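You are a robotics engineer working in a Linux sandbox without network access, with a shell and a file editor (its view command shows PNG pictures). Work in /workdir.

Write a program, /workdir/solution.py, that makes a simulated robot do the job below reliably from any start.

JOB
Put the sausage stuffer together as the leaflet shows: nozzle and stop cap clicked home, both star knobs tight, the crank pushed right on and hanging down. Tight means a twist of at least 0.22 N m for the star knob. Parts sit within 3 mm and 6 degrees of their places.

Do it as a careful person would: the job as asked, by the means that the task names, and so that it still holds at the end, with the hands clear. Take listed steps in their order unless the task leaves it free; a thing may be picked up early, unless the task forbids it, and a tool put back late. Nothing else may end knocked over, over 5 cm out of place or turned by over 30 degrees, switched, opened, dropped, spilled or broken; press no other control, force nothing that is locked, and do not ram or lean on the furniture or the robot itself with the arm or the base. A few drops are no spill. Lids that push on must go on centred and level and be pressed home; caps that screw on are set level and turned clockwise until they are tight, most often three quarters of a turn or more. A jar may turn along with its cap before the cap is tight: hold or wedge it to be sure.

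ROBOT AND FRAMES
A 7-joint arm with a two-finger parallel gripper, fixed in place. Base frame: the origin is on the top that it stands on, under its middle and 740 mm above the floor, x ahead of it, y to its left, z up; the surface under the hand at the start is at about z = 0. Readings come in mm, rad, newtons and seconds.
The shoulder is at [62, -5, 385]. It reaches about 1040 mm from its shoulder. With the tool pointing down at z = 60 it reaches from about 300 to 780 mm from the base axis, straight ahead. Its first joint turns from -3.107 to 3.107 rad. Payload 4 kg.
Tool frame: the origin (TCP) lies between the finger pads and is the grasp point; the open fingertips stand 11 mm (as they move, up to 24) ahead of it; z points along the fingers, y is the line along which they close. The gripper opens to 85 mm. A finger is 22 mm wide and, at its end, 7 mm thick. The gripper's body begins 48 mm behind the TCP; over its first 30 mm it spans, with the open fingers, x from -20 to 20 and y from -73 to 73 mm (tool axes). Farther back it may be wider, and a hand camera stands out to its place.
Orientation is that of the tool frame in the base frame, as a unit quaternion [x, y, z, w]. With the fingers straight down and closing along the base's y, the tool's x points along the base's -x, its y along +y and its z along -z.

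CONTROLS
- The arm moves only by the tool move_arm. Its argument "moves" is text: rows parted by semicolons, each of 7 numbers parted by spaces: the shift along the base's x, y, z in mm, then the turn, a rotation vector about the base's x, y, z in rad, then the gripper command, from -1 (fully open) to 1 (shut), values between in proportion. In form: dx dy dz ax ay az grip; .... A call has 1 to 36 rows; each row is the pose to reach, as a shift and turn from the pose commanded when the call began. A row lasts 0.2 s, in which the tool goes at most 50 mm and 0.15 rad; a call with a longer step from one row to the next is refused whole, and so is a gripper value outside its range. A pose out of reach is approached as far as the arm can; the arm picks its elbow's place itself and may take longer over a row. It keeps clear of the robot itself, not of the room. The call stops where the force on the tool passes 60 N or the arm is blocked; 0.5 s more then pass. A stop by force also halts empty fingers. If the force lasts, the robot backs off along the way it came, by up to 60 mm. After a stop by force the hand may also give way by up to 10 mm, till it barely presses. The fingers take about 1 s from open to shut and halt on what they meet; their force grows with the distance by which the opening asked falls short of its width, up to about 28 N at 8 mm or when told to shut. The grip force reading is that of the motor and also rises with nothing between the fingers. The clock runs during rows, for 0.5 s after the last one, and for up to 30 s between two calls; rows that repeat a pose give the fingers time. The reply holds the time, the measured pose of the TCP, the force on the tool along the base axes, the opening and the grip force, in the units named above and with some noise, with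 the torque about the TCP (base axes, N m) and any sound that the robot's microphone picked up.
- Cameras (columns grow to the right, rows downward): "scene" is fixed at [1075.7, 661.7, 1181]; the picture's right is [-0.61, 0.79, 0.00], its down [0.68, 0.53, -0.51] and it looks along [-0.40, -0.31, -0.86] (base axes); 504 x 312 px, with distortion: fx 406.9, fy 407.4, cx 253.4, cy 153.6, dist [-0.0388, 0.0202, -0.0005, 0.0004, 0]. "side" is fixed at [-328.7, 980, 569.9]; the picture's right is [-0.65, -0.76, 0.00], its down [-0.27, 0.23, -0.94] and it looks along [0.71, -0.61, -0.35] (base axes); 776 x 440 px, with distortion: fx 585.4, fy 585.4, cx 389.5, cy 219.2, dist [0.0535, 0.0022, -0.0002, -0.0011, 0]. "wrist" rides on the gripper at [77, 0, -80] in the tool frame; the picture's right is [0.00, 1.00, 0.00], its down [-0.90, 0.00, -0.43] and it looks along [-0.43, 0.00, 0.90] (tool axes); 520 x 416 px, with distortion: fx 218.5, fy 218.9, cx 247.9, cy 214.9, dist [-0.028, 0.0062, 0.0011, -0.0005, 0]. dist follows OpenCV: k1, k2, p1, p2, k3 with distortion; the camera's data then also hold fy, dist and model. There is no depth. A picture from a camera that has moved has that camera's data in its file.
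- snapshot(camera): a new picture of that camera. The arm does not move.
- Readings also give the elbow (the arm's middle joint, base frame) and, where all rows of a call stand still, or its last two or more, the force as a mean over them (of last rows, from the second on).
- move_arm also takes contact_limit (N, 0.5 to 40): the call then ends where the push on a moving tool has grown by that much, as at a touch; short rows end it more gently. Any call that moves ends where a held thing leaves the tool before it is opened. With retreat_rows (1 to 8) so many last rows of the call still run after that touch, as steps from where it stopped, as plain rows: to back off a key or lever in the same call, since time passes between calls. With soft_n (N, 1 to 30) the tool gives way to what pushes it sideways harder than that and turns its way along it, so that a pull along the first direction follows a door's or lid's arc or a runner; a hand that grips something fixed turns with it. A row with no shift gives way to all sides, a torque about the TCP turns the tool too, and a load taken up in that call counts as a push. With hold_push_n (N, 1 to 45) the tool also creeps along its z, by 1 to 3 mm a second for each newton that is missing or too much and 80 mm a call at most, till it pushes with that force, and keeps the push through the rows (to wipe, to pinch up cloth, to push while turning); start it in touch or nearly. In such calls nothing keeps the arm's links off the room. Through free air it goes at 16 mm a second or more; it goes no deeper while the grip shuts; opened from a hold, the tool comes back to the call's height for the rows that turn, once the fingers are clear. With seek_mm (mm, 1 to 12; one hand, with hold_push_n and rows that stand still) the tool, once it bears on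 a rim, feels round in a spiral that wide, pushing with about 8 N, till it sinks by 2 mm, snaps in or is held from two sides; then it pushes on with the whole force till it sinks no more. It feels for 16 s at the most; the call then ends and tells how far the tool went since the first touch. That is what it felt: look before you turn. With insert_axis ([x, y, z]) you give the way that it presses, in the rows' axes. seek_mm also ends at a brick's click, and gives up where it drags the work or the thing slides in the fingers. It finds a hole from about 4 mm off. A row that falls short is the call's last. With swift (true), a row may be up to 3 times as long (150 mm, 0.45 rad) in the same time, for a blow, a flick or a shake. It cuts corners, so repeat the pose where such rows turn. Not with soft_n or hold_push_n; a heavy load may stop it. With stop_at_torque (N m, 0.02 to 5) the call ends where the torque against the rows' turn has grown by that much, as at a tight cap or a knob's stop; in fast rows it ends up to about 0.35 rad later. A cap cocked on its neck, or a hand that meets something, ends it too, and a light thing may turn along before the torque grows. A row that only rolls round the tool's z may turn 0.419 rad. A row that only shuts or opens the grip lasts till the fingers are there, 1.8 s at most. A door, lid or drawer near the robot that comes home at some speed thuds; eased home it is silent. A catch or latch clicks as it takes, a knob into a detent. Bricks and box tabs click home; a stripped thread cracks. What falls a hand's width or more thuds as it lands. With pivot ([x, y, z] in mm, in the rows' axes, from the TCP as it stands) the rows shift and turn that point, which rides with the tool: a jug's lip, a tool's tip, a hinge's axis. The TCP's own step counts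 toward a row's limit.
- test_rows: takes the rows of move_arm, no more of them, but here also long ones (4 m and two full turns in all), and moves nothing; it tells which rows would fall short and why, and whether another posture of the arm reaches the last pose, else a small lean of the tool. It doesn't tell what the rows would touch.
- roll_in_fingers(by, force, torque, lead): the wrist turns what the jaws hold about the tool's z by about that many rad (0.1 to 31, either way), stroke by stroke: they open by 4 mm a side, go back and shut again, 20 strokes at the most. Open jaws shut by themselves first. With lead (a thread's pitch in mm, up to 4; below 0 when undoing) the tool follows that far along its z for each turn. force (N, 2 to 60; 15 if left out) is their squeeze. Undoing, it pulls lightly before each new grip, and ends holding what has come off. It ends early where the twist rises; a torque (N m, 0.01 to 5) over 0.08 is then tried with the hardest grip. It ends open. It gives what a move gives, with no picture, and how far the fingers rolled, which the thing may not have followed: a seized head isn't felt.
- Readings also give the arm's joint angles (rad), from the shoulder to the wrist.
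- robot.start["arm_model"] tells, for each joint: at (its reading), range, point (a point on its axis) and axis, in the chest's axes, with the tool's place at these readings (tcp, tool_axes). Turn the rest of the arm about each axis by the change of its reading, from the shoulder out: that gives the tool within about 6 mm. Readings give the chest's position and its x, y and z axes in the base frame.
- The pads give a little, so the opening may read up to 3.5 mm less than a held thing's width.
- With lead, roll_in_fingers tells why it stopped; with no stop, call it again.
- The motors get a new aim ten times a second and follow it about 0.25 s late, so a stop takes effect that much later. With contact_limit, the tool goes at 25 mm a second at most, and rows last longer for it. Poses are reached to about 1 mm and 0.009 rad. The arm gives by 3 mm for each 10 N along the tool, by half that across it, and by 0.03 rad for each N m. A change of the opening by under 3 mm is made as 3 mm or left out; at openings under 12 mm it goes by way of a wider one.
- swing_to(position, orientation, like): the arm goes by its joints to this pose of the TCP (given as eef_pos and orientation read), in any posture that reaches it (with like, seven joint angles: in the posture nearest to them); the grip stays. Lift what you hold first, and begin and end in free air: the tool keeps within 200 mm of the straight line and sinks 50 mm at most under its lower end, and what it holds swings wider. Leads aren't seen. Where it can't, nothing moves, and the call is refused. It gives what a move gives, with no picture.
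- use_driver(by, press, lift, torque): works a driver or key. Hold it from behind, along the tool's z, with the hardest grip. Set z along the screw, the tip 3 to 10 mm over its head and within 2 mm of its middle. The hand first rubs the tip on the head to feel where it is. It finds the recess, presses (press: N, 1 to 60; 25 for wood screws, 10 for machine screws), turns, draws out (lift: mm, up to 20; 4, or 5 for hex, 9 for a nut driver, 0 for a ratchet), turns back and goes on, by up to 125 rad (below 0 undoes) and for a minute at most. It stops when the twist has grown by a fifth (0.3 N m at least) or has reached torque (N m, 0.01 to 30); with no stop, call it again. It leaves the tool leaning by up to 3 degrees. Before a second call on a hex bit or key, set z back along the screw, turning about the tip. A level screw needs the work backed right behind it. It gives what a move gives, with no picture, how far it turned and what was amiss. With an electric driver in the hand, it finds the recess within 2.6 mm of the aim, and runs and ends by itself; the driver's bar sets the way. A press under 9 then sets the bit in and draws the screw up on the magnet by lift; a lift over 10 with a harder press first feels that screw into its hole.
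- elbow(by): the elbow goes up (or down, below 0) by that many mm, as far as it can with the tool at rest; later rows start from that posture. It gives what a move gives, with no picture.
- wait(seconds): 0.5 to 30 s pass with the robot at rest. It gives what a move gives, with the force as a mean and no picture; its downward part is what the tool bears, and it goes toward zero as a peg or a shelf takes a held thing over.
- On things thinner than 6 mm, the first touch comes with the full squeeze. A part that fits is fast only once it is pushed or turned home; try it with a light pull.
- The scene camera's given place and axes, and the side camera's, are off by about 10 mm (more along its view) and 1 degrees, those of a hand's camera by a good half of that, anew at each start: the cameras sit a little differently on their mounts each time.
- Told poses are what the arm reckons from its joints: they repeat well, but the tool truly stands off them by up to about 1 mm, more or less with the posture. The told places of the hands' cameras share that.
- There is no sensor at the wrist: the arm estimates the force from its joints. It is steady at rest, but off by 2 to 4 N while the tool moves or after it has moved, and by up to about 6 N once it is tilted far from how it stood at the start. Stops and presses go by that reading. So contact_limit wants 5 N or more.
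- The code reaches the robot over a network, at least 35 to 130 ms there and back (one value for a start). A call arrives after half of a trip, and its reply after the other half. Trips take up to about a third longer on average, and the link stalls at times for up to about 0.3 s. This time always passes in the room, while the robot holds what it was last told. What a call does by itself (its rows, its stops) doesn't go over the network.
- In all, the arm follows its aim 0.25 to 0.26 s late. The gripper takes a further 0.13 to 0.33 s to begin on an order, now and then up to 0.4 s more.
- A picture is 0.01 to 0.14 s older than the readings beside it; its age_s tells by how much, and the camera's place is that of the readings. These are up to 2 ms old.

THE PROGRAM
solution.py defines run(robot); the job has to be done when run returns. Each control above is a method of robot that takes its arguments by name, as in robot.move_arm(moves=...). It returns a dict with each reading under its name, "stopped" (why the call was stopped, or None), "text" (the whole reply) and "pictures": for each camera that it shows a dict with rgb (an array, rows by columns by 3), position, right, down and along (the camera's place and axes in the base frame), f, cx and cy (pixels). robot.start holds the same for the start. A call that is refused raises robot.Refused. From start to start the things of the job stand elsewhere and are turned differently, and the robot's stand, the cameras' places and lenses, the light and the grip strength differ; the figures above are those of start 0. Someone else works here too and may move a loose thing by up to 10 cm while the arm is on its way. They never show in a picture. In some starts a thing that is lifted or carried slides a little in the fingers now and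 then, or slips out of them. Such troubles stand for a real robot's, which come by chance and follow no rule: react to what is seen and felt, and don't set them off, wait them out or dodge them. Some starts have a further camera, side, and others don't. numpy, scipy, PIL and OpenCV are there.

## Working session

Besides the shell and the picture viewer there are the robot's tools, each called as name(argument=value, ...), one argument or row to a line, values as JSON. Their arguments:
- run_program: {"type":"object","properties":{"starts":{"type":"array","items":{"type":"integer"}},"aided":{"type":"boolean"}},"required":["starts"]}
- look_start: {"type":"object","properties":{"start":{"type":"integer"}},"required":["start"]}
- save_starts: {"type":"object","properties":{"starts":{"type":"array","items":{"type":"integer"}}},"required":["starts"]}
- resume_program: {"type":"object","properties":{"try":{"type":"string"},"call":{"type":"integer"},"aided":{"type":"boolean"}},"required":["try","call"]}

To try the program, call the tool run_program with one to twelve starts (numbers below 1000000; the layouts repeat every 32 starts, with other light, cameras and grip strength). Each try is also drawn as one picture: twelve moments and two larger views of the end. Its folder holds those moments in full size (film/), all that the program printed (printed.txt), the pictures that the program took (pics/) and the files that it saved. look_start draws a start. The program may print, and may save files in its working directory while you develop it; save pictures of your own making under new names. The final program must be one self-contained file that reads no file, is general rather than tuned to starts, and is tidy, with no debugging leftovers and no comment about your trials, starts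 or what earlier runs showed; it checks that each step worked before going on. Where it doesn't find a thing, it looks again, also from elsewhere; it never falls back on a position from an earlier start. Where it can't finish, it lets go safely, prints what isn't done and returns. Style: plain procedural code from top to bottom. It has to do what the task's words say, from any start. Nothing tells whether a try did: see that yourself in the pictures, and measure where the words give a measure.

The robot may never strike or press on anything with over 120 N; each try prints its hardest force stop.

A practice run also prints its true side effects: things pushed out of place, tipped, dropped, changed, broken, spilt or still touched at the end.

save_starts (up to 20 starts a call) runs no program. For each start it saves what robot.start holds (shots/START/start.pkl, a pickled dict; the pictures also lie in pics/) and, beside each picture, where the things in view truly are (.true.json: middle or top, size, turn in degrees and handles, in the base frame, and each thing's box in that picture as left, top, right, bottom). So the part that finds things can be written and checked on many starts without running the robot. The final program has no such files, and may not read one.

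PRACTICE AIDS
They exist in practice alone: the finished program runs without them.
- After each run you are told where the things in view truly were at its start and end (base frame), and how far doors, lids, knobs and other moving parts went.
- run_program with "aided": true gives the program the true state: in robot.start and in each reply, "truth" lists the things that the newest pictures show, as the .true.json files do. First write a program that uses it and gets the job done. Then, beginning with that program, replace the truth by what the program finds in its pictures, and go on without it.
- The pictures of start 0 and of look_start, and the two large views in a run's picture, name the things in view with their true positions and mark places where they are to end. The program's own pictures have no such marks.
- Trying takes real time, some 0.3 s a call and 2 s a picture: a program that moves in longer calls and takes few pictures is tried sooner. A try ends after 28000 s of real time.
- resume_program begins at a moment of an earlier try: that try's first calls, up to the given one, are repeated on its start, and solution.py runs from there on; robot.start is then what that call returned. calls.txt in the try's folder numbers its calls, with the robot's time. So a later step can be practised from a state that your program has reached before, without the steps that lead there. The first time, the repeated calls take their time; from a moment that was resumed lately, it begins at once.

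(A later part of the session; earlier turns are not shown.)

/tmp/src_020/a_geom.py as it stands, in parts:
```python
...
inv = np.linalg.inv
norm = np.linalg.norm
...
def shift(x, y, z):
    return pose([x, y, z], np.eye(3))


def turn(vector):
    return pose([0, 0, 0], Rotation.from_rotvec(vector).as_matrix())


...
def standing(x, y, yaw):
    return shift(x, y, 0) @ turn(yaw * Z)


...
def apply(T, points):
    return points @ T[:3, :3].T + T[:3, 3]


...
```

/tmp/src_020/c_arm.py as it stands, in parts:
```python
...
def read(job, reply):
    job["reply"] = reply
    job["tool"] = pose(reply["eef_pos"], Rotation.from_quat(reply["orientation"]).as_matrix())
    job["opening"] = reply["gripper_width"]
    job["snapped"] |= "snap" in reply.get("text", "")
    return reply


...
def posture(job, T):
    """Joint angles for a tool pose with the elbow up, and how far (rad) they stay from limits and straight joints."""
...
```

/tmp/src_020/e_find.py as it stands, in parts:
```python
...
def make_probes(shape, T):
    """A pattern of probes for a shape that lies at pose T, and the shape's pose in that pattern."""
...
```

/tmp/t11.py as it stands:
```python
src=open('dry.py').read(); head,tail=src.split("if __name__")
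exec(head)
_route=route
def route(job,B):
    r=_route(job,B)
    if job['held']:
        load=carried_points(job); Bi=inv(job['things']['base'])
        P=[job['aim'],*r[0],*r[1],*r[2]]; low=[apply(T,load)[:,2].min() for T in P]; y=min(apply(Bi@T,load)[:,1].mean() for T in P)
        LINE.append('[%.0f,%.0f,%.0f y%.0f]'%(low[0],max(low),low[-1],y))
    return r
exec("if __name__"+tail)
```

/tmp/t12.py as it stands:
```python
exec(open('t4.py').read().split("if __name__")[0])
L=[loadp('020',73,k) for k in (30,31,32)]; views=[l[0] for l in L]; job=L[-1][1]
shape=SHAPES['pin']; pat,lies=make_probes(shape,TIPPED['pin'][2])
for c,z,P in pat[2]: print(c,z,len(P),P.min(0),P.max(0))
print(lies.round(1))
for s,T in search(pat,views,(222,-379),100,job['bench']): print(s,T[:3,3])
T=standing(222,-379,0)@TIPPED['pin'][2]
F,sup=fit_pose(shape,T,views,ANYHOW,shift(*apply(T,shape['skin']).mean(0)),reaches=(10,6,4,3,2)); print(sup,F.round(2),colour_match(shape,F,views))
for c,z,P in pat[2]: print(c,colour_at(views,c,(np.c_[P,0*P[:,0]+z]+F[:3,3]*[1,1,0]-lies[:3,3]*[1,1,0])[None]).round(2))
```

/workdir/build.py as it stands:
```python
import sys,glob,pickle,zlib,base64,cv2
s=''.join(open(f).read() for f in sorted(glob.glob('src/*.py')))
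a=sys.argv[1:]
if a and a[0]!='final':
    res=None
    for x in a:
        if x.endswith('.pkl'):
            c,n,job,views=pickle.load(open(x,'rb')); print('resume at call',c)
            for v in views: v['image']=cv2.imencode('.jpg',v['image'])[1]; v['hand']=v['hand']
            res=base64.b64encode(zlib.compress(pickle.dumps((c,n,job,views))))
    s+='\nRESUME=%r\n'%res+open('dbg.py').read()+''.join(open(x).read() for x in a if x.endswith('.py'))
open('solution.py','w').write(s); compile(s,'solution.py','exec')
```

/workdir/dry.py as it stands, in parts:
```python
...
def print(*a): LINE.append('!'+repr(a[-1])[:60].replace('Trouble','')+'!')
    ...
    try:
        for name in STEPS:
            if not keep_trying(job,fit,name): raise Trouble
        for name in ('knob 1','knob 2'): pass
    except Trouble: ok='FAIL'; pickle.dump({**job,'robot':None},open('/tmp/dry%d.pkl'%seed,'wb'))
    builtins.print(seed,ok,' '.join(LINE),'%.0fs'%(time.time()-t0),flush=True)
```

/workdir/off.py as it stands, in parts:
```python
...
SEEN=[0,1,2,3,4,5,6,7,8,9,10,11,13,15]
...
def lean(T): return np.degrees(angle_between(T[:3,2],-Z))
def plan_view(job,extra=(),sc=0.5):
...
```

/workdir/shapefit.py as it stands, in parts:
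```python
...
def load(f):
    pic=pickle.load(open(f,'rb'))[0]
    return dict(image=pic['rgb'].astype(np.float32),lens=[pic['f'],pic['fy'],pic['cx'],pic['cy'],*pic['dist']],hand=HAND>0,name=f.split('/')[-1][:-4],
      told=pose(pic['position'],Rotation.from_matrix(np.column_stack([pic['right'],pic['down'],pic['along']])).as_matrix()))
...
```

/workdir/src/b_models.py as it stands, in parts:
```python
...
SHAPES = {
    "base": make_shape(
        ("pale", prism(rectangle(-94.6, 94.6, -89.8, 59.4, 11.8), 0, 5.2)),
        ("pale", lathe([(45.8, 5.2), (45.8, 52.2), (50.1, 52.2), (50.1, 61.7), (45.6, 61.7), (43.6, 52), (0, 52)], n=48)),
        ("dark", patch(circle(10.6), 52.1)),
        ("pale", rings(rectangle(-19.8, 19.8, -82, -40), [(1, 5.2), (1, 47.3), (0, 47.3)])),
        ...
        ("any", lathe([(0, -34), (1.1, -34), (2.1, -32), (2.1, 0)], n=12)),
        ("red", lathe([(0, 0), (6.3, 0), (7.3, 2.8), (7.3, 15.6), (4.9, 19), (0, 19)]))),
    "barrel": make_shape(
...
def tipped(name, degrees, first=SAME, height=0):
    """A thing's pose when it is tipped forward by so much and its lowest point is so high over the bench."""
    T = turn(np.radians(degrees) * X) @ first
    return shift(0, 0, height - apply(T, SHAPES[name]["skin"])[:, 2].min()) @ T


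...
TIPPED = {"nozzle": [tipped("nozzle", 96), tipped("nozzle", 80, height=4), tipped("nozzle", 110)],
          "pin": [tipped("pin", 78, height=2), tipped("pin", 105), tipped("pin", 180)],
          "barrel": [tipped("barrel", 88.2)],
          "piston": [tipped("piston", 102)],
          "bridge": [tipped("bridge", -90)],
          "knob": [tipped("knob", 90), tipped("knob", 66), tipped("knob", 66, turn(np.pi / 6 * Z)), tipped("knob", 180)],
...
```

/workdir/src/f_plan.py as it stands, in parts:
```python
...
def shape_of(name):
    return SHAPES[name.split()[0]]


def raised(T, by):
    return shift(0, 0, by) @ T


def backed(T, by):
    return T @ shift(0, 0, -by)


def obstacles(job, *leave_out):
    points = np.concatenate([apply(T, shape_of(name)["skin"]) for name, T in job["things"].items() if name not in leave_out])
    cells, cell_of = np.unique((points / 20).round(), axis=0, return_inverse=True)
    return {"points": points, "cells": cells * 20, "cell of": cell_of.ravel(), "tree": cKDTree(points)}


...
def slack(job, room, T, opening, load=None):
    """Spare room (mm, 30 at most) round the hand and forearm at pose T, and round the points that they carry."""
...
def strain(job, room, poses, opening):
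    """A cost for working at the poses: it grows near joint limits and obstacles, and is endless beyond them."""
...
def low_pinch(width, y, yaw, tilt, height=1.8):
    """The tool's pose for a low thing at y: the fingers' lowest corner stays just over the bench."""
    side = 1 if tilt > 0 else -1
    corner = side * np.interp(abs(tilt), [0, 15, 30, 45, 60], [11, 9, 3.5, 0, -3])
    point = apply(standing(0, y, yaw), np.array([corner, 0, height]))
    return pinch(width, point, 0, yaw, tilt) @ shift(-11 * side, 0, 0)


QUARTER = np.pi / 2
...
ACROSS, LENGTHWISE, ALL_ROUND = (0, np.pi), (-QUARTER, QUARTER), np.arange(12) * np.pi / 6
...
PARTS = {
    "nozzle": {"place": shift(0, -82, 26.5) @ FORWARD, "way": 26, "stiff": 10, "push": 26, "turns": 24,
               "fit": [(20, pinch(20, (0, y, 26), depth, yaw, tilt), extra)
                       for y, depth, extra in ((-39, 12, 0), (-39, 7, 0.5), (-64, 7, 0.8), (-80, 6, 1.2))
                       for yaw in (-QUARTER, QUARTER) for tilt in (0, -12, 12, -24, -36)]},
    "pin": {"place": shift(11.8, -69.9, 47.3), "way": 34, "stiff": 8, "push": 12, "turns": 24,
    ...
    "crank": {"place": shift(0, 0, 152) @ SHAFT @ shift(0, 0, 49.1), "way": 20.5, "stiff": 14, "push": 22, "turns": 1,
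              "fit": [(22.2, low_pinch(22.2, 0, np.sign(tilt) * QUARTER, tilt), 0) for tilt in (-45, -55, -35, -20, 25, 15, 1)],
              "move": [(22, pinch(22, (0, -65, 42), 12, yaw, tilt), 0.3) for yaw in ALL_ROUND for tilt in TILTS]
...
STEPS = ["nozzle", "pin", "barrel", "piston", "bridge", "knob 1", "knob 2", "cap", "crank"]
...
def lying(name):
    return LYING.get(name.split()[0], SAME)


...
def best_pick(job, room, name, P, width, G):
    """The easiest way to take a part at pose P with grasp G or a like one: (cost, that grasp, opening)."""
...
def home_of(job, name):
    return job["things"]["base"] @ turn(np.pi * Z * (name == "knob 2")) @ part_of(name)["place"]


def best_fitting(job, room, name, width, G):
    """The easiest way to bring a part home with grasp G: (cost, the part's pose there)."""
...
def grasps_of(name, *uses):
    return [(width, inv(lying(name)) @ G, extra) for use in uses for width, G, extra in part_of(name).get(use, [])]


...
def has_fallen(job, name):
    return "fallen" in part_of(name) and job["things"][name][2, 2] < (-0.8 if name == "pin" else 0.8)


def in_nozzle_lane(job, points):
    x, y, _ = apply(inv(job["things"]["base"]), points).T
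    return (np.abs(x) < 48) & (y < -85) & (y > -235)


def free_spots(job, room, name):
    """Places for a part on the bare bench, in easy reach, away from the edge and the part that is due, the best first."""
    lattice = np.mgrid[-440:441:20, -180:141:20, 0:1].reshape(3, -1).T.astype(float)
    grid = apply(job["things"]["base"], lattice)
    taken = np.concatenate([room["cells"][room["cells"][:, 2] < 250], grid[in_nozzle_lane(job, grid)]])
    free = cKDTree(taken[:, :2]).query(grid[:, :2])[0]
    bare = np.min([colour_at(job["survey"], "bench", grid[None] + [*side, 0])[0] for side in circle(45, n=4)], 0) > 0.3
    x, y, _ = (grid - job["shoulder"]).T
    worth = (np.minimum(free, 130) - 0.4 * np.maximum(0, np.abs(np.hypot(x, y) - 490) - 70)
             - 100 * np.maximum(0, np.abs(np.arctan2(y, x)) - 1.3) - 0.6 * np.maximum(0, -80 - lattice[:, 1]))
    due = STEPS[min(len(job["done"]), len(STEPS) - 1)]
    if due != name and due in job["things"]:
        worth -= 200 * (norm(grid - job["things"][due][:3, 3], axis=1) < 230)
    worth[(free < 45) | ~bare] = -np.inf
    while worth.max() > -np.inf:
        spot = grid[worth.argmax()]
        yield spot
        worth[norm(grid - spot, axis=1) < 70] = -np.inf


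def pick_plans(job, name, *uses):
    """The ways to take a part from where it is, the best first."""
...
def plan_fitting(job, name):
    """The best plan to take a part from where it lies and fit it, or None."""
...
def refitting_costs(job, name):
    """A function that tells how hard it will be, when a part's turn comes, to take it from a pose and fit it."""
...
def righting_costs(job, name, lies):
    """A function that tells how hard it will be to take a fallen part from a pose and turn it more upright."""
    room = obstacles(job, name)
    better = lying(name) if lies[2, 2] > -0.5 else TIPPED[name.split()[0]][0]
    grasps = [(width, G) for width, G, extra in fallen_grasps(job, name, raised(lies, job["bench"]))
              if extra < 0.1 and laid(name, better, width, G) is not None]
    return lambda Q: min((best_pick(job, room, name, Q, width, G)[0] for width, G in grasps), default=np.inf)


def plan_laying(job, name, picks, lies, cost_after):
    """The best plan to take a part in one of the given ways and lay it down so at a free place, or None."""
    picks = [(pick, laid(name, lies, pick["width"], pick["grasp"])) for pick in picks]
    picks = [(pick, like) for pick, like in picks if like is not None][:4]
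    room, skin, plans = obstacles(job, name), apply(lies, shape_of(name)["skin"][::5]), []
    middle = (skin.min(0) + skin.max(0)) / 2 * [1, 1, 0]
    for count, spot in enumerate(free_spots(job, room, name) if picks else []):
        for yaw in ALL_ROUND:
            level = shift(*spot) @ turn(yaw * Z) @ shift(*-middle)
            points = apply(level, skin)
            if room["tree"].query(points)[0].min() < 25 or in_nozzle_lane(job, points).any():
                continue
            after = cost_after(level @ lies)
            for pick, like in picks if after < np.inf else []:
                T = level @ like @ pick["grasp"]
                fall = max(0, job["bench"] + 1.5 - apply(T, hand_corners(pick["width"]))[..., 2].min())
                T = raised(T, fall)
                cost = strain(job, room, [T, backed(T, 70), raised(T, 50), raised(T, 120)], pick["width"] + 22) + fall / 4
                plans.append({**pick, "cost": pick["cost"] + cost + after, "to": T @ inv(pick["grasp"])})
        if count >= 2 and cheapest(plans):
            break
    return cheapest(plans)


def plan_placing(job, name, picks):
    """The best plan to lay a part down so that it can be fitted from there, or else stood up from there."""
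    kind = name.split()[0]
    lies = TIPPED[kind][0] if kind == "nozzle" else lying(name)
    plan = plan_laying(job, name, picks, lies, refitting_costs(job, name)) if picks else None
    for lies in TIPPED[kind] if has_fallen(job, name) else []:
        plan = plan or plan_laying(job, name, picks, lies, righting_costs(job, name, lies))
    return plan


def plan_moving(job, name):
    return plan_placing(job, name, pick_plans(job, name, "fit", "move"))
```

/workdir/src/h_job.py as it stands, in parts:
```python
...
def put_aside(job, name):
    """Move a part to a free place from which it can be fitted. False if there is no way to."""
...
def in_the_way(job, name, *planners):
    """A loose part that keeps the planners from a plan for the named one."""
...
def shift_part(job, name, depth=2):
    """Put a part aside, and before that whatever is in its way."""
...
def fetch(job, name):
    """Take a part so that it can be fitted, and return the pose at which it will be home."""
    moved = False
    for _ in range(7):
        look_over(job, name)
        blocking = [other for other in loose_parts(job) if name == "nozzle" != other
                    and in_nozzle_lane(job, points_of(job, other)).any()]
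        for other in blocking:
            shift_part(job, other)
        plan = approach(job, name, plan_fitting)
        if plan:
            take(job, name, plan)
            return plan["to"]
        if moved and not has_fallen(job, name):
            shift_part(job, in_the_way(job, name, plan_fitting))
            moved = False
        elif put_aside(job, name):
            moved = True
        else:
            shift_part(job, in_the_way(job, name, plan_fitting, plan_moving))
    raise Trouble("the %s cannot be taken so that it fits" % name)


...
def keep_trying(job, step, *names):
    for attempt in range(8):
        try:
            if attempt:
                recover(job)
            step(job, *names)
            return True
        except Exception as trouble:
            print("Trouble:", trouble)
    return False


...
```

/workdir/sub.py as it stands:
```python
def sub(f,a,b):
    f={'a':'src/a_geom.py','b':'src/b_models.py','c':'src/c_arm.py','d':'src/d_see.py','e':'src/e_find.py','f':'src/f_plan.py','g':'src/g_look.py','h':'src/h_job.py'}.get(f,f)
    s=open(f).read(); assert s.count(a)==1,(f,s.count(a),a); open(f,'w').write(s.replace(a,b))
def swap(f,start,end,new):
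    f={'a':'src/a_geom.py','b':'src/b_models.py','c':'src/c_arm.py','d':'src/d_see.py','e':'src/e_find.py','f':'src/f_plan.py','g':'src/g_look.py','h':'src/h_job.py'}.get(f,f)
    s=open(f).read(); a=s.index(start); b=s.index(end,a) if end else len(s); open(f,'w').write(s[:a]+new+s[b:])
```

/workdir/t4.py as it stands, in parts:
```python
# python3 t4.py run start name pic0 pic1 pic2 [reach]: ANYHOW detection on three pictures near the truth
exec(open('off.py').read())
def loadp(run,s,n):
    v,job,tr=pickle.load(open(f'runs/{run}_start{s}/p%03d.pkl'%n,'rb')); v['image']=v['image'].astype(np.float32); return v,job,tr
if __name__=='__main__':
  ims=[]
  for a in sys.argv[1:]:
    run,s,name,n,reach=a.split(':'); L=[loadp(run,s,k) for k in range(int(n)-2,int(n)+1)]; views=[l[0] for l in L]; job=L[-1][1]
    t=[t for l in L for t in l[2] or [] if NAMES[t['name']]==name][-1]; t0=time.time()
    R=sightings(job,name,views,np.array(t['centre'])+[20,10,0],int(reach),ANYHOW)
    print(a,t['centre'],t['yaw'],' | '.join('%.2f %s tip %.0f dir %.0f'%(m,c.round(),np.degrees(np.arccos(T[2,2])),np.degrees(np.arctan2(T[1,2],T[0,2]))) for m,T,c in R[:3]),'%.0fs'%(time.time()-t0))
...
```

```bash
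cd /workdir; export OMP_NUM_THREADS=1; python3 - <<'E'
from sub import *
sub('b','(4.9, 19), (0, 19)]))),','(4.9, 19), (0, 19)])), spacing=1.5),')
sub('f','''    x, y, _ = (grid - job["shoulder"]).T
    worth = (np.minimum(free, 130) - 0.4 * np.maximum(0, np.abs(np.hypot(x, y) - 490) - 70)
             - 100 * np.maximum(0, np.abs(np.arctan2(y, x)) - 1.3) - 0.6 * np.maximum(0, -80 - lattice[:, 1]))
''','''    x, y, _ = (grid - job["shoulder"]).T
    worth = (np.minimum(free, 130) - 0.4 * np.maximum(0, np.abs(np.hypot(x, y) - 490) - 70)
             - 100 * np.maximum(0, np.abs(np.arctan2(y, x)) - 1.3) - 0.4 * np.maximum(0, -80 - lattice[:, 1])
             - 0.12 * norm(grid - job["things"][name][:3, 3], axis=1))
''')
sub('f','''Places for a part on the bare bench, in easy reach, away from the edge and the part that is due, the best first."""''',
'''Places for a part on the bare bench, the best first: near, in easy reach, off the edge and the part that is due."""''')
E
python3 /tmp/t12.py | head -12; cat > /tmp/t13.py <<'E'
exec(open('off.py').read())
for k,L in TIPPED.items():
    for T in L: print(k,'%.0f'%np.degrees(np.arccos(T[2,2])),[(c,round(z),len(P)) for c,z,P in make_probes(SHAPES[k],T)[0][2]])
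E
python3 /tmp/t13.py; python3 t4.py 020:73:pin:32:320 020:73:pin:44:320 018:5:pin:14:60 018:13:pin:26:60; (python3 /tmp/t11.py 0 1 2 3 4 5 6 > /tmp/d1.txt & python3 /tmp/t11.py 7 8 9 10 11 13 15 > /tmp/d2.txt; wait); cat /tmp/d1.txt /tmp/d2.txt | sed 's/\[[0-9]*,\([0-9]*\),[0-9]* y\(-\?[0-9]*\)\]/\1y\2/g' | grep -o '^[0-9]* [a-zA-Z]*\|([^ ]*) [^ ]*\|!.*!' | tr '\n' ' '
```

```text
red 19.0 9 [-8.14184219 -6.75826616] [1.59469014 2.97826616]
pale dark 53.0 5 [-4.22620397 -2.84262794] [-2.32094808 -0.93737206]
bench wood 19.0 22 [-17.27357603 -15.89      ] [10.72642397 12.11      ]
[[ 1.   0.   0.  -3.3]
 [ 0.  -1.  -0.  -1.9]
 [ 0.   0.  -1.  19. ]
 [ 0.   0.   0.   1. ]]
0.6501001830937139 [ 2.18000000e+02 -3.77000000e+02 -2.97949802e-01]
0.6080529817874579 [[ 1.0000e+00 -0.0000e+00 -0.0000e+00  2.2155e+02]
 [-0.0000e+00 -1.0000e+00  1.0000e-02 -3.7864e+02]
 [-0.0000e+00 -1.0000e-02 -1.0000e+00  1.8660e+01]
 [ 0.0000e+00  0.0000e+00  0.0000e+00  1.0000e+00]] (np.float32(0.86048365), 0.9072681704260651)
nozzle 96 [('pale', 24, 22), ('pale', 17, 14), ('pale', 33, 20), ('bench wood', 20, 22)]
nozzle 80 [('pale', 37, 23), ('pale', 44, 16), ('pale', 27, 22), ('bench wood', 32, 22)]
nozzle 110 [('pale', 24, 23), ('pale', 49, 21), ('pale', 35, 20), ('pale', 57, 13), ('bench wood', 33, 24)]
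pin 78 [('red', 19, 23), ('pale dark', 9, 19), ('red', 17, 13), ('bench wood', 13, 22)]
pin 105 [('red', 15, 20), ('pale dark', 16, 13), ('pale dark', 20, 20), ('bench wood', 16, 22)]
pin 180 [('red', 19, 9), ('pale dark', 53, 5), ('bench wood', 19, 22)]
barrel 88 [('pale dark', 84, 24), ('pale dark', 76, 21), ('bench wood', 55, 24)]
piston 102 [('pale', 74, 23), ('pale dark', 24, 20), ('pale dark', 36, 19), ('red', 74, 24), ('pale dark', 15, 18), ('bench wood', 30, 23)]
bridge 90 [('red', 32, 23), ('bench wood', 31, 22)]
knob 90 [('dark', 28, 18), ('dark', 34, 18), ('bench wood', 27, 20)]
knob 66 [('dark', 33, 16), ('dark', 24, 21), ('bench wood', 19, 21)]
knob 66 [('dark', 34, 16), ('dark', 22, 14), ('bench wood', 18, 20)]
knob 180 [('dark', 30, 18), ('dark', 12, 14), ('bench wood', 12, 21)]
cap 84 [('dark', 23, 19), ('bench wood', 18, 24)]
cap 130 [('dark', 25, 18), ('bench wood', 19, 24)]
cap 155 [('dark', 26, 21), ('dark', 31, 18), ('bench wood', 21, 22)]
cap 180 [('dark', 27, 19), ('bench wood', 24, 20)]
crank 90 [('brown', 20, 23), ('pale', 21, 20), ('bench wood', 19, 23)]
crank 90 [('brown', 20, 22), ('pale', 21, 21), ('bench wood', 19, 23)]
020:73:pin:32:320 [222.0, -379.0, 27.0] -66.0 0.49 [ 222. -379.   17.] tip 179 dir 111 | 0.22 [ 216. -381.   10.] tip 77 dir 18 | 0.19 [ 225. -374.    8.] tip 89 dir -125 4s
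020:73:pin:44:320 [222.0, -379.0, 27.0] -66.0 0.35 [ 514. -332.    8.] tip 96 dir -98 | 0.31 [ 404. -126.   11.] tip 78 dir 123 | 0.29 [ 413. -140.   10.] tip 105 dir 134 9s
018:5:pin:14:60 [592.0, 148.0, 9.0] -59.0 0.49 [585. 143.  11.] tip 77 dir -149 | 0.49 [585. 143.  11.] tip 78 dir -149 | 0.48 [585. 143.  11.] tip 77 dir -149 4s
018:13:pin:26:60 [173.0, -169.0, 8.0] 69.0 0.39 [ 164. -166.    8.] tip 92 dir 160 | 0.37 [ 164. -166.    8.] tip 91 dir 160 | 0.33 [ 164. -166.    8.] tip 92 dir 160 4s
0 ok (pin30>90) 165y-150 (kno24>0) 195y6 (kno12>0) 45y-80 (cap24>0) 45y-48 (cra24>0) 45y-113 1 ok (pin15>90) 75y-114 (cra12>0) 45y62 2 ok (pin28>90) 195y-95 (kno12>0) 45y-52 3 ok (pin28>90) 75y-60 (kno12>0) 75y-5 (kno12>0) 45y80 (cra24>0) 45y-88 4 ok (pin28>90) 75y-161 (cra36>0) 45y12 !('no clear way for the hand')! (cra0>0) 45y12 5 ok (bri0>0) 75y-169 (bar7>0) 45y122 (pin15>90) 135y27 (kno36>0) 135y43 (kno24>0) 165y44 (cra24>0) 105y-173 6 ok (pin28>90) 75y102 (cra24>0) 45y-31 7 ok (cap0>0) 75y-236 (pin28>90) 45y-184 (kno12>0) 45y-72 (cra12>0) 45y79 8 ok (bar7>0) 75y-179 (pin0>90) 45y-130 (bri24>0) 45y125 (cra48>0) 45y-61 9 ok (pin0>90) 195y-168 (kno24>0) 45y-21 (cra30>0) 45y-84 10 ok (pin15>90) 74y-148 (bri24>0) 44y122 (cra24>0) 44y-47 11 ok (cap12>0) 195y-125 (pis12>0) 75y-180 (pin30>90) 45y-111 (bri36>0) 195y27 (kno24>0) 195y32 (kno24>0) 165y34 (cra24>0) 45y-178 13 FAIL (cap12>0) 134y-157 (bar7>0) 74y-149 (pin28>90) 45y-160 (kno24>0) 44y-18 !('the crank cannot be got at')! !('the crank cannot be got at')! !('the crank cannot be got at')! !('the crank cannot be got at')! !('the crank cannot be got at')! !('the crank cannot be got at')! !('the crank cannot be got at')! !('the crank cannot be got at')! 15 ok (cap12>0) 195y-133 (pin15>90) 45y-168 (kno24>0) 45y-34 (cra24>0) 225y8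 
```

```bash
cd /workdir; export OMP_NUM_THREADS=1; cat > /tmp/t14.py <<'E'
exec(open('dry.py').read().split("if __name__")[0])
job=pickle.load(open('/tmp/dry%s.pkl'%sys.argv[1],'rb')); name=sys.argv[2]; P=builtins.print
picks=pick_plans(job,name,'fit','move'); P('picks',[(round(p['cost'],1),p['width'],round(lean(job['things'][name]@p['grasp']))) for p in picks])
room=obstacles(job,name); rc=refitting_costs(job,name); lies=lying(name)
skin=apply(lies,shape_of(name)['skin'][::5]); middle=(skin.min(0)+skin.max(0))/2*[1,1,0]
for spot in free_spots(job,room,name):
    out=[]
    for yaw in ALL_ROUND:
        level=shift(*spot)@turn(yaw*Z)@shift(*-middle); pts=apply(level,skin)
        if room['tree'].query(pts)[0].min()<25 or in_nozzle_lane(job,pts).any(): out.append('#'); continue
        a=rc(level@lies)
        if a==np.inf: out.append('.'); continue
        ok=0
        for p in picks[:4]:
            T=level@lies@p['grasp']; ok+=strain(job,room,[T,backed(T,70),raised(T,50),raised(T,120)],p['width']+22)<np.inf
        out.append(str(ok))
    P(apply(inv(job['things']['base']),spot).round(),''.join(out))
E
python3 /tmp/t14.py 13 crank
```

```text
picks [(np.float64(0.6), 22, 24), (np.float64(0.9), 22, 36), (np.float64(0.9), 22, 36), (np.float64(0.9), 22, 36), (np.float64(0.9), 22, 36), (np.float64(1.3), 22, 48), (np.float64(1.4), 22, 48), (np.float64(1.4), 22, 24), (np.float64(1.4), 22, 24), (np.float64(1.6), 22, 24), (np.float64(1.6), 22, 24)]
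[220. 140.   0.] ............
[240.  60.   0.] .....0......
[ 80. 140.   0.] ............
[300. 140.   0.] ............
[  0. 140.   0.] ............
[220. -20.   0.] ....0.......
[320.  60.   0.] ............
[380. 140.   0.] ............
[160. 100.  -0.] ............
[-80. 140.   0.] ............
[-220.    0.    0.] ......0.....
[300. -20.   0.] ....0.......
[-320.  -80.    0.] .....0......
[400.  60.   0.] ..0.........
[-340. -160.    0.] ............
[160.  20.   0.] ..###....##.
[-220.   80.   -0.] ............
[380. -20.   0.] .0..........
[-300.    0.    0.] ............
[-160.  -60.    0.] ##.########.
[-400.  -80.    0.] ............
[180. -80.   0.] 0...0.......
[-160.  120.    0.] ............
[-160.   40.    0.] ...##...###.
[-420. -160.    0.] ........00..
[440. -60.   0.] ............
[-240.  -80.    0.] .##..0.##...
[ 140. -140.    0.] ....0.......
[-260. -160.    0.] ...##...###.
[260. -80.   0.] ##..####..##
[-300.   80.   -0.] ............
[-380.    0.    0.] ............
[340. -80.   0.] .0..........
[ 440. -140.    0.] ............
[-260.  140.    0.] ............
[-340.  140.   -0.] ............
[-440.   40.    0.] .....###....
[ 380. -180.    0.] .####...###.
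```

```bash
cd /workdir; export OMP_NUM_THREADS=1; cat > /tmp/t15.py <<'E'
exec(open('dry.py').read().split("if __name__")[0])
job=pickle.load(open('/tmp/dry13.pkl','rb')); name='crank'; P=builtins.print; np.set_printoptions(precision=2,suppress=True,linewidth=200)
P(job['limits'].T, 'robot in base frame',apply(inv(job['things']['base']),job['shoulder']))
room=obstacles(job,name)
fits=[(extra+best_fitting(job,room,name,w,G)[0],w,G) for w,G,extra in grasps_of(name,'fit')]
for c,w,G in fits:
    T=home_of(job,name)@G; P('fit %.1f lean pick %.0f fit %.0f'%(c,lean(G),lean(T)),*posture(job,T),slack(job,room,T,31))
c,w,G=min(fits,key=lambda o:o[0])
for xy in ((220,-20),(-220,0)):
  for yaw in ALL_ROUND:
    T=job['things']['base']@standing(*xy,yaw)@shift(0,32,0)@G
    P(xy,'%.0f'%np.degrees(yaw),posture(job,T)[0],np.array([posture(job,A)[1] for A in (T,backed(T,70),raised(T,120))]),np.array([slack(job,room,A,44) for A in (T,backed(T,70),raised(T,120))]))
E
python3 /tmp/t15.py
```

```text
[[-3.05 -2.2  -3.05  0.03 -3.05 -2.04 -3.05]
 [ 3.05  2.2   3.05  2.53  3.05  2.04  3.05]] robot in base frame [-460.29  219.84  385.24]
fit inf lean pick 45 fit 45 [-0.83  1.27  0.    0.64 -0.52  1.83 -0.72] 0.20808209553103052 6.369068817736982
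fit 1.2 lean pick 55 fit 35 [-0.79  1.12  0.    0.86 -0.42  1.62 -0.71] 0.4231098625476659 6.474929172758852
fit inf lean pick 35 fit 55 [-0.87  1.46  0.    0.33 -0.66  2.08 -0.81] -0.03529576207491303 6.661474322049631
fit inf lean pick 20 fit 70 [-0.9   1.7   0.    0.   -0.94  2.32 -1.02] -0.2829367558348945 7.373874130778297
fit inf lean pick 25 fit 65 [-0.89  1.66  0.    0.   -0.87  2.29  2.15] -0.25 7.187986436117203
fit inf lean pick 15 fit 75 [-0.9   1.73  0.    0.   -1.01  2.36  2.09] -0.31441418237362795 7.3982788151083945
fit inf lean pick 1 fit 89 [-0.91  1.83  0.    0.   -1.23  2.43  1.99] -0.38952280542528417 6.479782217711903
(220, -20) 0 [ 0.08  1.59  0.    0.57  1.01  1.31 -2.11] [0.32 0.34 0.5 ] [ 2.1  -2.82 30.  ]
(220, -20) 30 [ 0.03  1.32  0.    1.42  1.74  0.82 -2.65] [0.41 0.37 0.6 ] [ 1.84 -8.   30.  ]
(220, -20) 60 [-0.22  1.26  0.    1.78  2.8   0.86 -3.1 ] [-0.4  -0.39 -0.34] [-5. -2. -2.]
(220, -20) 90 [-0.56  1.26  0.    1.72 -2.51  0.83  3.02] [-0.11 -0.08  0.01] [-48.84  -5.    -5.  ]
(220, -20) 120 [-0.75  1.36  0.    1.24 -1.46  0.9   2.46] [0.59 0.57 0.75] [2.1  6.8  6.75]
(220, -20) 150 [-0.76  1.82  0.    0.   -0.92  1.61  1.9 ] [-0.25 -0.25 -0.02] [ 2.1 30.  30. ]
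(220, -20) 180 [-0.67  1.78  0.    0.   -0.77  1.96  2.16] [-0.25 -0.25 -0.25] [-2.66 25.56 30.  ]
(220, -20) 210 [-0.54  1.76  0.    0.   -0.52  2.21  2.5 ] [-0.25 -0.25 -0.27] [-7.38 21.1  30.  ]
(220, -20) 240 [-0.4   1.75  0.    0.   -0.15  2.34  2.96] [-0.3  -0.35 -0.42] [-16.04   6.37  30.  ]
(220, -20) 270 [-0.24  1.75  0.    0.    0.27  2.32 -2.82] [-0.28 -0.32 -0.39] [ 2.1 30.  30. ]
(220, -20) 300 [-0.1   1.76  0.    0.    0.6   2.15 -2.39] [-0.25 -0.25 -0.25] [ 2.1 30.  30. ]
(220, -20) 330 [ 0.02  1.79  0.    0.    0.82  1.87 -2.08] [-0.25 -0.25 -0.25] [ 2.1 29.1 30. ]
(-220, 0) 0 [0.31 1.36 0.   2.31 1.66 0.9  2.48] [0.22 0.21 0.05] [-41.13 -59.17  21.86]
(-220, 0) 30 [0.39 1.84 0.   2.65 2.19 1.55 1.83] [-0.11 -0.21 -0.48] [ -58.32 -196.2   -24.4 ]
(-220, 0) 60 [-1.81  1.97  0.    2.68 -2.21  1.77 -1.78] [-0.15 -0.27 -0.61] [-39.33 -32.52 -39.91]
(-220, 0) 90 [-1.83  1.41  0.    2.38 -1.79  0.95 -2.35] [ 0.15  0.14 -0.02] [  2.1  -12.82  30.  ]
(-220, 0) 120 [-1.62  1.26  0.    1.98 -1.06  0.91 -3.04] [ 0.02 -0.03  0.01] [ 2.1 19.1 30. ]
(-220, 0) 150 [-1.38  1.28  0.    1.59 -0.62  1.17  2.95] [0.1  0.18 0.2 ] [ 2.1 30.  30. ]
(-220, 0) 180 [-1.14  1.36  0.    1.25 -0.35  1.45  2.93] [0.13 0.18 0.17] [ 2.1 21.2 30. ]
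(-220, 0) 210 [-0.89  1.43  0.    1.03 -0.13  1.64  3.04] [0.01 0.04 0.03] [-5.   19.72 30.  ]
(-220, 0) 240 [-0.64  1.43  0.    1.01  0.09  1.66 -3.07] [-0.01  0.   -0.  ] [-0.27 -2.   -2.  ]
(-220, 0) 270 [-0.39  1.37  0.    1.2   0.32  1.49 -2.94] [0.12 0.16 0.16] [-50.96  -5.    -5.  ]
(-220, 0) 300 [-0.15  1.29  0.    1.53  0.57  1.22 -2.93] [0.12 0.19 0.2 ] [-0.23 -2.   -2.  ]
(-220, 0) 330 [0.09 1.25 0.   1.92 0.97 0.94 3.11] [-0.06  0.03  0.06] [ -8.   -21.16  30.  ]
```

```bash
cd /workdir; export OMP_NUM_THREADS=1; python3 - <<'E'
from sub import *
swap('f','def plan_placing','def plan_moving','''def plan_placing(job, name, picks):
    """The best plan to lay a part down so that it can be fitted from there, or else stood up, or else easily reached."""
    kind = name.split()[0]
    upright = TIPPED[kind][0] if kind == "nozzle" else lying(name)
    plan = plan_laying(job, name, picks, upright, refitting_costs(job, name)) if picks else None
    plan = plan or plan_laying(job, name, picks, upright, lambda Q: 0)
    for lies in TIPPED[kind] if has_fallen(job, name) else []:
        plan = plan or plan_laying(job, name, picks, lies, righting_costs(job, name, lies))
    return plan


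''')
sub('f','or else stood up, or else easily reached."""','or else moved on or stood up."""')
sub('f','if like is not None][:4]','if like is not None][:8]')
sub('f','for tilt in (-45, -55, -35, -20, 25, 15, 1)],','for tilt in (-45, -50, -55, -60, -35, -20, 25, 15, 1)],')
sub('h','''    moved = False
    for _ in range(7):''','''    moves = 0
    for _ in range(8):''')
sub('h','''        if moved and not has_fallen(job, name):
            shift_part(job, in_the_way(job, name, plan_fitting))
            moved = False
        elif put_aside(job, name):
            moved = True
''','''        if moves >= 2 and not has_fallen(job, name):
            shift_part(job, in_the_way(job, name, plan_fitting))
            moves = 0
        elif put_aside(job, name):
            moves += 1
''')
E
(python3 dry.py 13 0 1 2 3 4 5 100 101 102 103 104 > /tmp/d1.txt & python3 dry.py 6 7 8 9 10 11 15 105 106 107 108 109 > /tmp/d2.txt; wait); cat /tmp/d1.txt /tmp/d2.txt
```

```text
13 ok (cap12>0) noz24 (pin28>90) (pin28>90) pin45 bar7 pis12 bri0 kno0 (kno24>0) kno0 cap0 (cra36>0) cra55 61s
0 ok noz15 (pin30>90) pin45 bar7 pis12 bri24 (kno24>0) kno0 (kno12>0) kno0 (cap24>0) cap0 (cra24>0) cra60 49s
1 ok (pin15>90) noz24 pin55 bar7 pis12 bri0 kno0 kno0 cap0 (cra12>0) cra60 23s
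2 ok noz24 (pin28>90) pin55 bar14 pis0 bri0 kno0 (kno12>0) kno0 cap12 cra45 27s
3 ok noz0 (pin28>90) pin45 bar7 pis12 bri0 (kno12>0) kno0 (kno12>0) kno0 cap12 (cra24>0) cra55 38s
4 ok noz0 (pin18>90) pin45 bar7 pis12 bri0 kno0 kno0 cap12 (cra36>0) cra50 28s
5 ok (bri0>0) noz15 (bar7>0) (pin15>90) pin45 bar7 pis36 bri0 (kno36>0) kno0 (kno24>0) kno0 cap12 (cra24>0) cra50 62s
100 ok (bar7>0) noz12 (pin15>90) pin45 bar7 pis12 bri0 (kno24>0) kno0 (kno24>0) kno0 (cap24>0) cap0 (cra0>0) cra55 56s
101 ok (kno12>0) noz0 (pin28>90) pin55 bar7 pis12 (bri12>0) bri0 kno0 (kno24>0) kno0 cap12 (cra24>0) cra55 36s
102 ok (cap0>0) noz12 pin45 bar7 pis0 bri24 (kno12>0) kno0 (kno24>0) kno0 cap0 (cra24>0) cra50 46s
103 ok noz19 (pin15>90) pin55 bar7 pis12 bri0 (kno24>0) kno0 kno0 cap12 (cra24>0) cra55 33s
104 ok (pis12>0) noz15 (pin15>90) pin45 bar7 pis12 (bri12>0) bri0 (kno24>0) kno0 (kno24>0) kno0 cap0 (cra1>0) cra60 48s
6 ok noz12 (pin28>90) pin55 bar14 pis12 bri12 kno0 kno0 cap12 (cra24>0) cra50 25s
7 ok (cap0>0) noz0 (pin28>90) pin55 bar7 pis12 bri12 kno0 (kno12>0) kno0 cap0 (cra12>0) cra55 43s
8 ok (bar7>0) noz12 (pin0>90) pin45 bar7 pis12 (bri24>0) bri0 kno0 kno0 cap12 (cra48>0) cra60 33s
9 ok (pin0>90) noz15 pin45 bar7 pis24 bri0 kno0 (kno24>0) kno0 cap12 (cra30>0) cra60 28s
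10 ok (pin15>90) noz24 pin45 bar7 pis24 (bri24>0) bri0 kno0 kno0 cap12 (cra12>0) cra45 18s
11 ok (cap12>0) noz15 (pis12>0) (pin30>90) pin45 bar7 pis0 (bri36>0) bri24 (kno24>0) kno0 (kno24>0) kno0 cap0 (cra24>0) cra60 59s
15 ok (cap12>0) noz24 (pin15>90) pin45 bar7 pis12 bri0 kno0 (kno24>0) kno0 cap12 (cra24>0) cra55 42s
105 ok (bar7>0) noz0 (pin15>90) pin55 bar7 pis0 bri36 (kno12>0) kno0 (kno12>0) kno0 (cra24>0) (cap24>0) cap0 cra60 55s
106 ok (kno12>0) noz12 (pin15>90) pin45 bar7 pis12 bri12 kno0 kno0 cap12 (cra0>0) cra55 23s
107 ok (kno12>0) noz0 (pin28>90) pin45 bar7 pis12 bri24 (kno24>0) kno0 kno0 cap12 (cra12>0) cra60 51s
108 ok noz15 (pin15>90) pin45 bar7 pis0 bri12 kno0 (kno24>0) kno0 cap0 cra50 26s
109 ok (bar7>0) noz0 (pin0>90) pin45 bar7 pis0 bri0 (kno24>0) kno0 (kno12>0) kno0 cap0 (cra12>0) cra55 49s
```

```bash
cd /workdir; export OMP_NUM_THREADS=1; cat > /tmp/t16.py <<'E'
src=open('dry.py').read(); head,tail=src.split("if __name__")
exec(head)
_layout=layout
def layout(seed):
    job=_layout(seed); p=job['things']['pin'][:3,3]; job['things']['pin']=shift(p[0],p[1],job['bench'])@TIPPED['pin'][2]; return job
STEPS_=STEPS
exec("if __name__"+tail.replace('for name in STEPS:','for name in STEPS[:2]:'))
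E
(python3 /tmp/t16.py 0 1 2 3 4 6 > /tmp/d1.txt & python3 /tmp/t16.py 7 8 9 10 11 13 15 > /tmp/d2.txt; wait); cat /tmp/d1.txt /tmp/d2.txt; python3 build.py debug; cp -r src /tmp/src_021
```

```text
Still running in the background as job /tmp/bash_jobs.1000/e26d48493432 (pid 7486).
```

```bash
cat /tmp/d1.txt /tmp/d2.txt | cut -c1-400; ps aux | grep t16 | head
```

```text
0 ok noz15 (pis12>0) (pin55>105) (pin0>90) pin45 62s
1 ok (pin55>105) noz24 (pin14>90) pin55 33s
2 FAIL noz24 !('the pin cannot be got at')! !('the pin cannot be got at')! !('the pin cannot be got at')! !('the pin cannot be got at')! !('the pin cannot be got at')! !('the pin cannot be got at')! !('the pin cannot be got at')! !('the pin cannot be got at')! 144s
3 FAIL noz0 !('the pin cannot be got at')! !('the pin cannot be got at')! !('the pin cannot be got at')! !('the pin cannot be got at')! !('the pin cannot be got at')! !('the pin cannot be got at')! !('the pin cannot be got at')! !('the pin cannot be got at')! 139s
4 FAIL noz0 !('the pin cannot be got at')! !('the pin cannot be got at')! !('the pin cannot be got at')! !('the pin cannot be got at')! !('the pin cannot be got at')! !('the pin cannot be got at')! !('the pin cannot be got at')! !('the pin cannot be got at')! 157s
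7 FAIL (cap0>0) noz0 !('the pin cannot be got at')! !('the pin cannot be got at')! !('the pin cannot be got at')! !('the pin cannot be got at')! !('the pin cannot be got at')! !('the pin cannot be got at')! !('the pin cannot be got at')! !('the pin cannot be got at')! 182s
8 ok (bar7>0) noz12 (kno12>0) (pin55>105) (pin13>90) pin45 78s
9 ok (pin55>105) noz15 (pin15>90) pin45 23s
10 ok (pin55>105) noz24 (pin0>90) pin45 27s
11 ok (cap12>0) noz15 (pis12>0) (pin55>105) (pin19>90) pin45 63s
13 FAIL (cap12>0) noz24 !('the pin cannot be got at')! !('the pin cannot be got at')! !('the pin cannot be got at')! !('the pin cannot be got at')! !('the pin cannot be got at')! !('the pin cannot be got at')! !('the pin cannot be got at')! !('the pin cannot be got at')! 175s
15 ok (cap12>0) noz24 (pin55>105) (pin14>90) pin45 74s
agent     7644  0.0  0.0   4320  2664 ?        S    18:26   0:00 grep t16
```

```bash
cd /workdir; export OMP_NUM_THREADS=1; kill -- -$(cat /tmp/bash_jobs.1000/e26d48493432/pid); python3 - <<'E'
from sub import *
sub('b','tipped("pin", 105), tipped("pin", 180)],','*[tipped("pin", degrees) for degrees in (105, 130, 180)]],')
sub('f','for width, G in grasps), default=np.inf)','for width, G in grasps), default=0)')
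sub('dry.py',"        for name in ('knob 1','knob 2'): pass\n","")
E
sed -i 's/for attempt in range(8):/for attempt in range(8):/' src/h_job.py; (timeout 500 python3 /tmp/t16.py 2 3 4 0 > /tmp/d1.txt & timeout 500 python3 /tmp/t16.py 7 13 6 8 > /tmp/d2.txt; wait); cat /tmp/d1.txt /tmp/d2.txt | cut -c1-200
```

```text
2 FAIL noz24 (pin25>90) (pin15>90) !('the pin cannot be got at')! (pin15>90) (pin15>90) !('the pin cannot be got at')! (pin15>90) (pin15>90) !('the pin cannot be got at')! (pin15>90) (pin15>90) !('the
3 ok noz0 (pin25>90) pin45 19s
4 ok noz0 (pin27>90) pin45 12s
0 ok noz15 (pin17>90) pin45 12s
7 ok (cap0>0) noz0 (pin25>90) pin45 27s
13 ok (cap12>0) noz24 (bar7>0) (pin27>90) pin45 41s
6 ok noz12 (pin17>90) pin55 11s
8 ok (bar7>0) noz12 (pin12>90) pin45 16s
```

```bash
cd /workdir; export OMP_NUM_THREADS=1; sed -i "s/TIPPED\['pin'\]\[2\]/TIPPED['pin'][3]/" /tmp/t16.py; cp /tmp/dry2.pkl /tmp/dry2b.pkl; sed -i 's/T=level@lies@p\[.grasp.\]/T=level@laid(name,lies,p["width"],p["grasp"])@p["grasp"]/; s/picks\[:4\]/picks[:8]/' /tmp/t14.py; (timeout 400 python3 /tmp/t16.py 3 4 0 7 13 6 > /tmp/d1.txt &  timeout 400 python3 /tmp/t14.py 2b pin | cut -c1-300; wait); cat /tmp/d1.txt | cut -c1-200; python3 - <<'E'
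exec(open('/workdir/dry.py').read().split("if __name__")[0])
job=pickle.load(open('/tmp/dry2b.pkl','rb')); cv2.imwrite('v/a.png',plan_view(job,sc=.8))
room=obstacles(job,'pin')
builtins.print([best_fitting(job,room,'pin',w,G)[0] for w,G,e in grasps_of('pin','fit')], plan_fitting(job,'pin'))
E
```

```text
picks [(np.float64(0.9), 14.6, 15), (np.float64(1.1), 14.6, 28), (np.float64(1.3), 14.6, 0), (np.float64(1.4), 14.6, 15), (np.float64(1.4), 18.2, 15), (np.float64(1.4), 18.2, 15), (np.float64(1.6), 14.6, 28), (np.float64(1.6), 18.2, 28), (np.float64(1.6), 18.2, 28), (np.float64(1.8), 14.6, 0), (np.f
[ 40. 120.  -0.] ............
[-40. 120.   0.] ............
[160.  20.  -0.] ............
[-120.  140.   -0.] ............
[-160.  -60.   -0.] ............
[-280.  -60.    0.] ............
[ 160. -100.    0.] #...###...##
[-380. -100.    0.] ............
[-440. -140.    0.] ............
[400.  -0.   0.] ........0.0.
[280.  20.   0.] ...........0
[400. -80.  -0.] ............
[440.  60.   0.] ........0.0.
[-320.    0.    0.] ............
[-380. -180.   -0.] ............
[-300.  140.    0.] ............
[360.  60.   0.] ........0.0.
[340. -40.   0.] .......00.0.
[-340.   80.    0.] ............
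[ 440. -140.   -0.] .........0..
[400. 120.   0.] ..........0.
[ 340. -120.   -0.] .......0..0.
[-440.  -60.   -0.] ............
[ 380. -180.   -0.] .........0..
3 ok noz0 (pin35>130) (pin27>90) pin45 22s
4 ok noz0 (pin35>130) (pin25>90) pin45 21s
0 ok noz15 (pin45>130) (pin17>90) pin45 19s
7 ok (cap0>0) noz0 (pin35>130) (pin17>90) pin55 25s
13 FAIL (cap12>0) noz24 (pin35>130) (pin17>90) !('the pin cannot be got at')! (pin28>90) (pin28>90) !('the pin cannot be got at')! (pin28>90) (pin28>90) !('the pin cannot be got at')! (pin28>90) (pin2
6 ok noz12 (pin45>130) (pin12>90) pin55 16s
[np.float64(1.0188822330540221), np.float64(0.6990558540390098)] None
```

View /workdir/v/a.png

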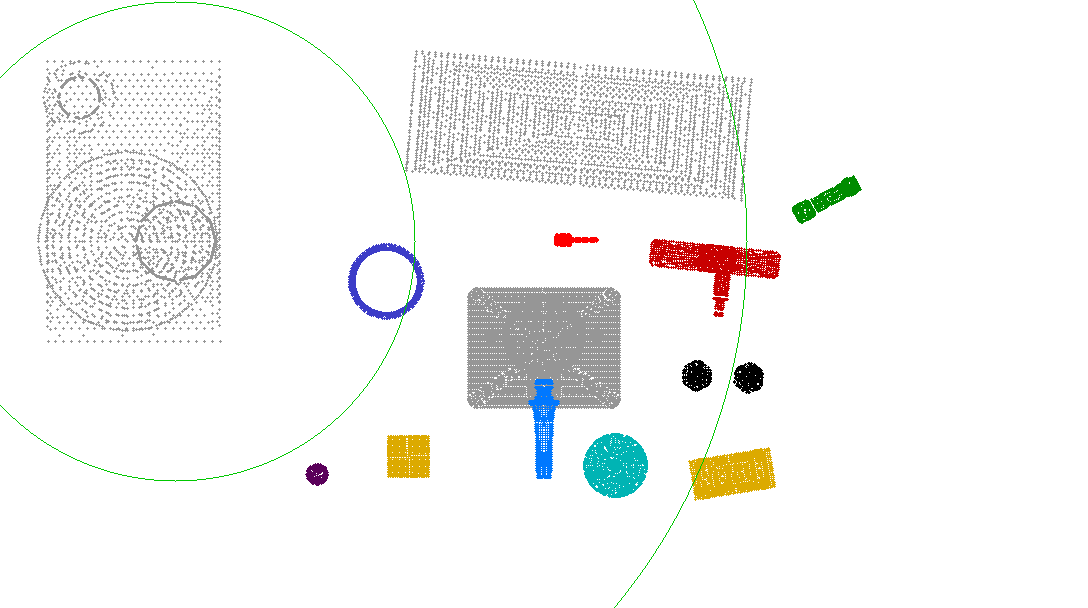

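```bash
cd /workdir; export OMP_NUM_THREADS=1; cat > /tmp/t17.py <<'E'
exec(open('dry.py').read().split("if __name__")[0])
P=builtins.print; np.set_printoptions(precision=2,suppress=True,linewidth=200)
opts=[(QUARTER,-55),(QUARTER,-45),(QUARTER,-35),(QUARTER,-25),(-QUARTER,35),(-QUARTER,25),(-QUARTER,15),(-QUARTER,1)]
PARTS['pin']['fit']=[(14.6,low_pinch(14.6,-10,y,t),0) for y,t in opts]
for seed in SEEN:
    job=layout(seed); job['things']['nozzle']=home_of(job,'nozzle'); room=obstacles(job,'pin'); out=[]
    for w,G,e in grasps_of('pin','fit'):
        out.append('%4.1f/%3.1f'%(best_fitting(job,room,'pin',w,G)[0],best_pick(job,room,'pin',job['things']['pin'],w,G)[0]))
    P(seed,'\t',' '.join(out))
E
python3 /tmp/t17.py
```

```text
0 	  0.6/inf  0.9/inf  1.3/inf  1.8/inf  1.5/inf  1.8/inf  2.2/inf  inf/inf
1 	  0.7/inf  1.0/inf  1.3/inf  inf/2.2  1.5/inf  1.9/2.1  2.4/inf  inf/1.6
2 	  0.7/inf  1.0/inf  1.3/inf  1.6/inf  1.5/0.7  1.9/0.7  2.3/inf  3.6/inf
3 	  0.7/inf  1.0/inf  1.3/inf  1.6/inf  1.5/inf  1.9/0.6  2.4/1.2  inf/inf
4 	  0.7/inf  1.0/inf  1.3/inf  1.6/inf  1.5/inf  1.8/inf  2.4/inf  inf/inf
5 	  0.6/inf  0.9/inf  1.3/inf  1.6/inf  1.5/inf  2.0/inf  2.4/inf  inf/inf
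6 	  0.6/inf  1.0/inf  1.3/inf  1.6/inf  1.7/inf  2.1/inf  2.5/inf  inf/inf
7 	  0.6/inf  1.0/inf  1.3/inf  1.6/inf  1.7/inf  2.1/inf  2.8/inf  inf/inf
8 	  inf/inf  inf/inf  inf/inf  inf/inf  inf/inf  inf/inf  inf/inf  inf/0.3
9 	  0.7/inf  1.0/inf  1.3/inf  1.6/inf  1.5/inf  1.8/inf  2.4/inf  inf/inf
10 	  0.7/inf  1.0/inf  1.3/0.9  1.6/0.6  1.5/0.8  1.8/0.5  2.4/0.4  inf/0.3
11 	  0.6/inf  0.9/inf  1.3/inf  1.6/inf  1.5/inf  1.8/inf  2.5/inf  3.2/inf
13 	  0.7/inf  1.0/inf  1.3/inf  1.6/inf  1.5/inf  1.8/inf  2.2/inf  inf/inf
15 	  0.7/inf  1.0/inf  1.3/inf  1.6/inf  1.5/inf  1.8/inf  2.2/inf  inf/inf
```

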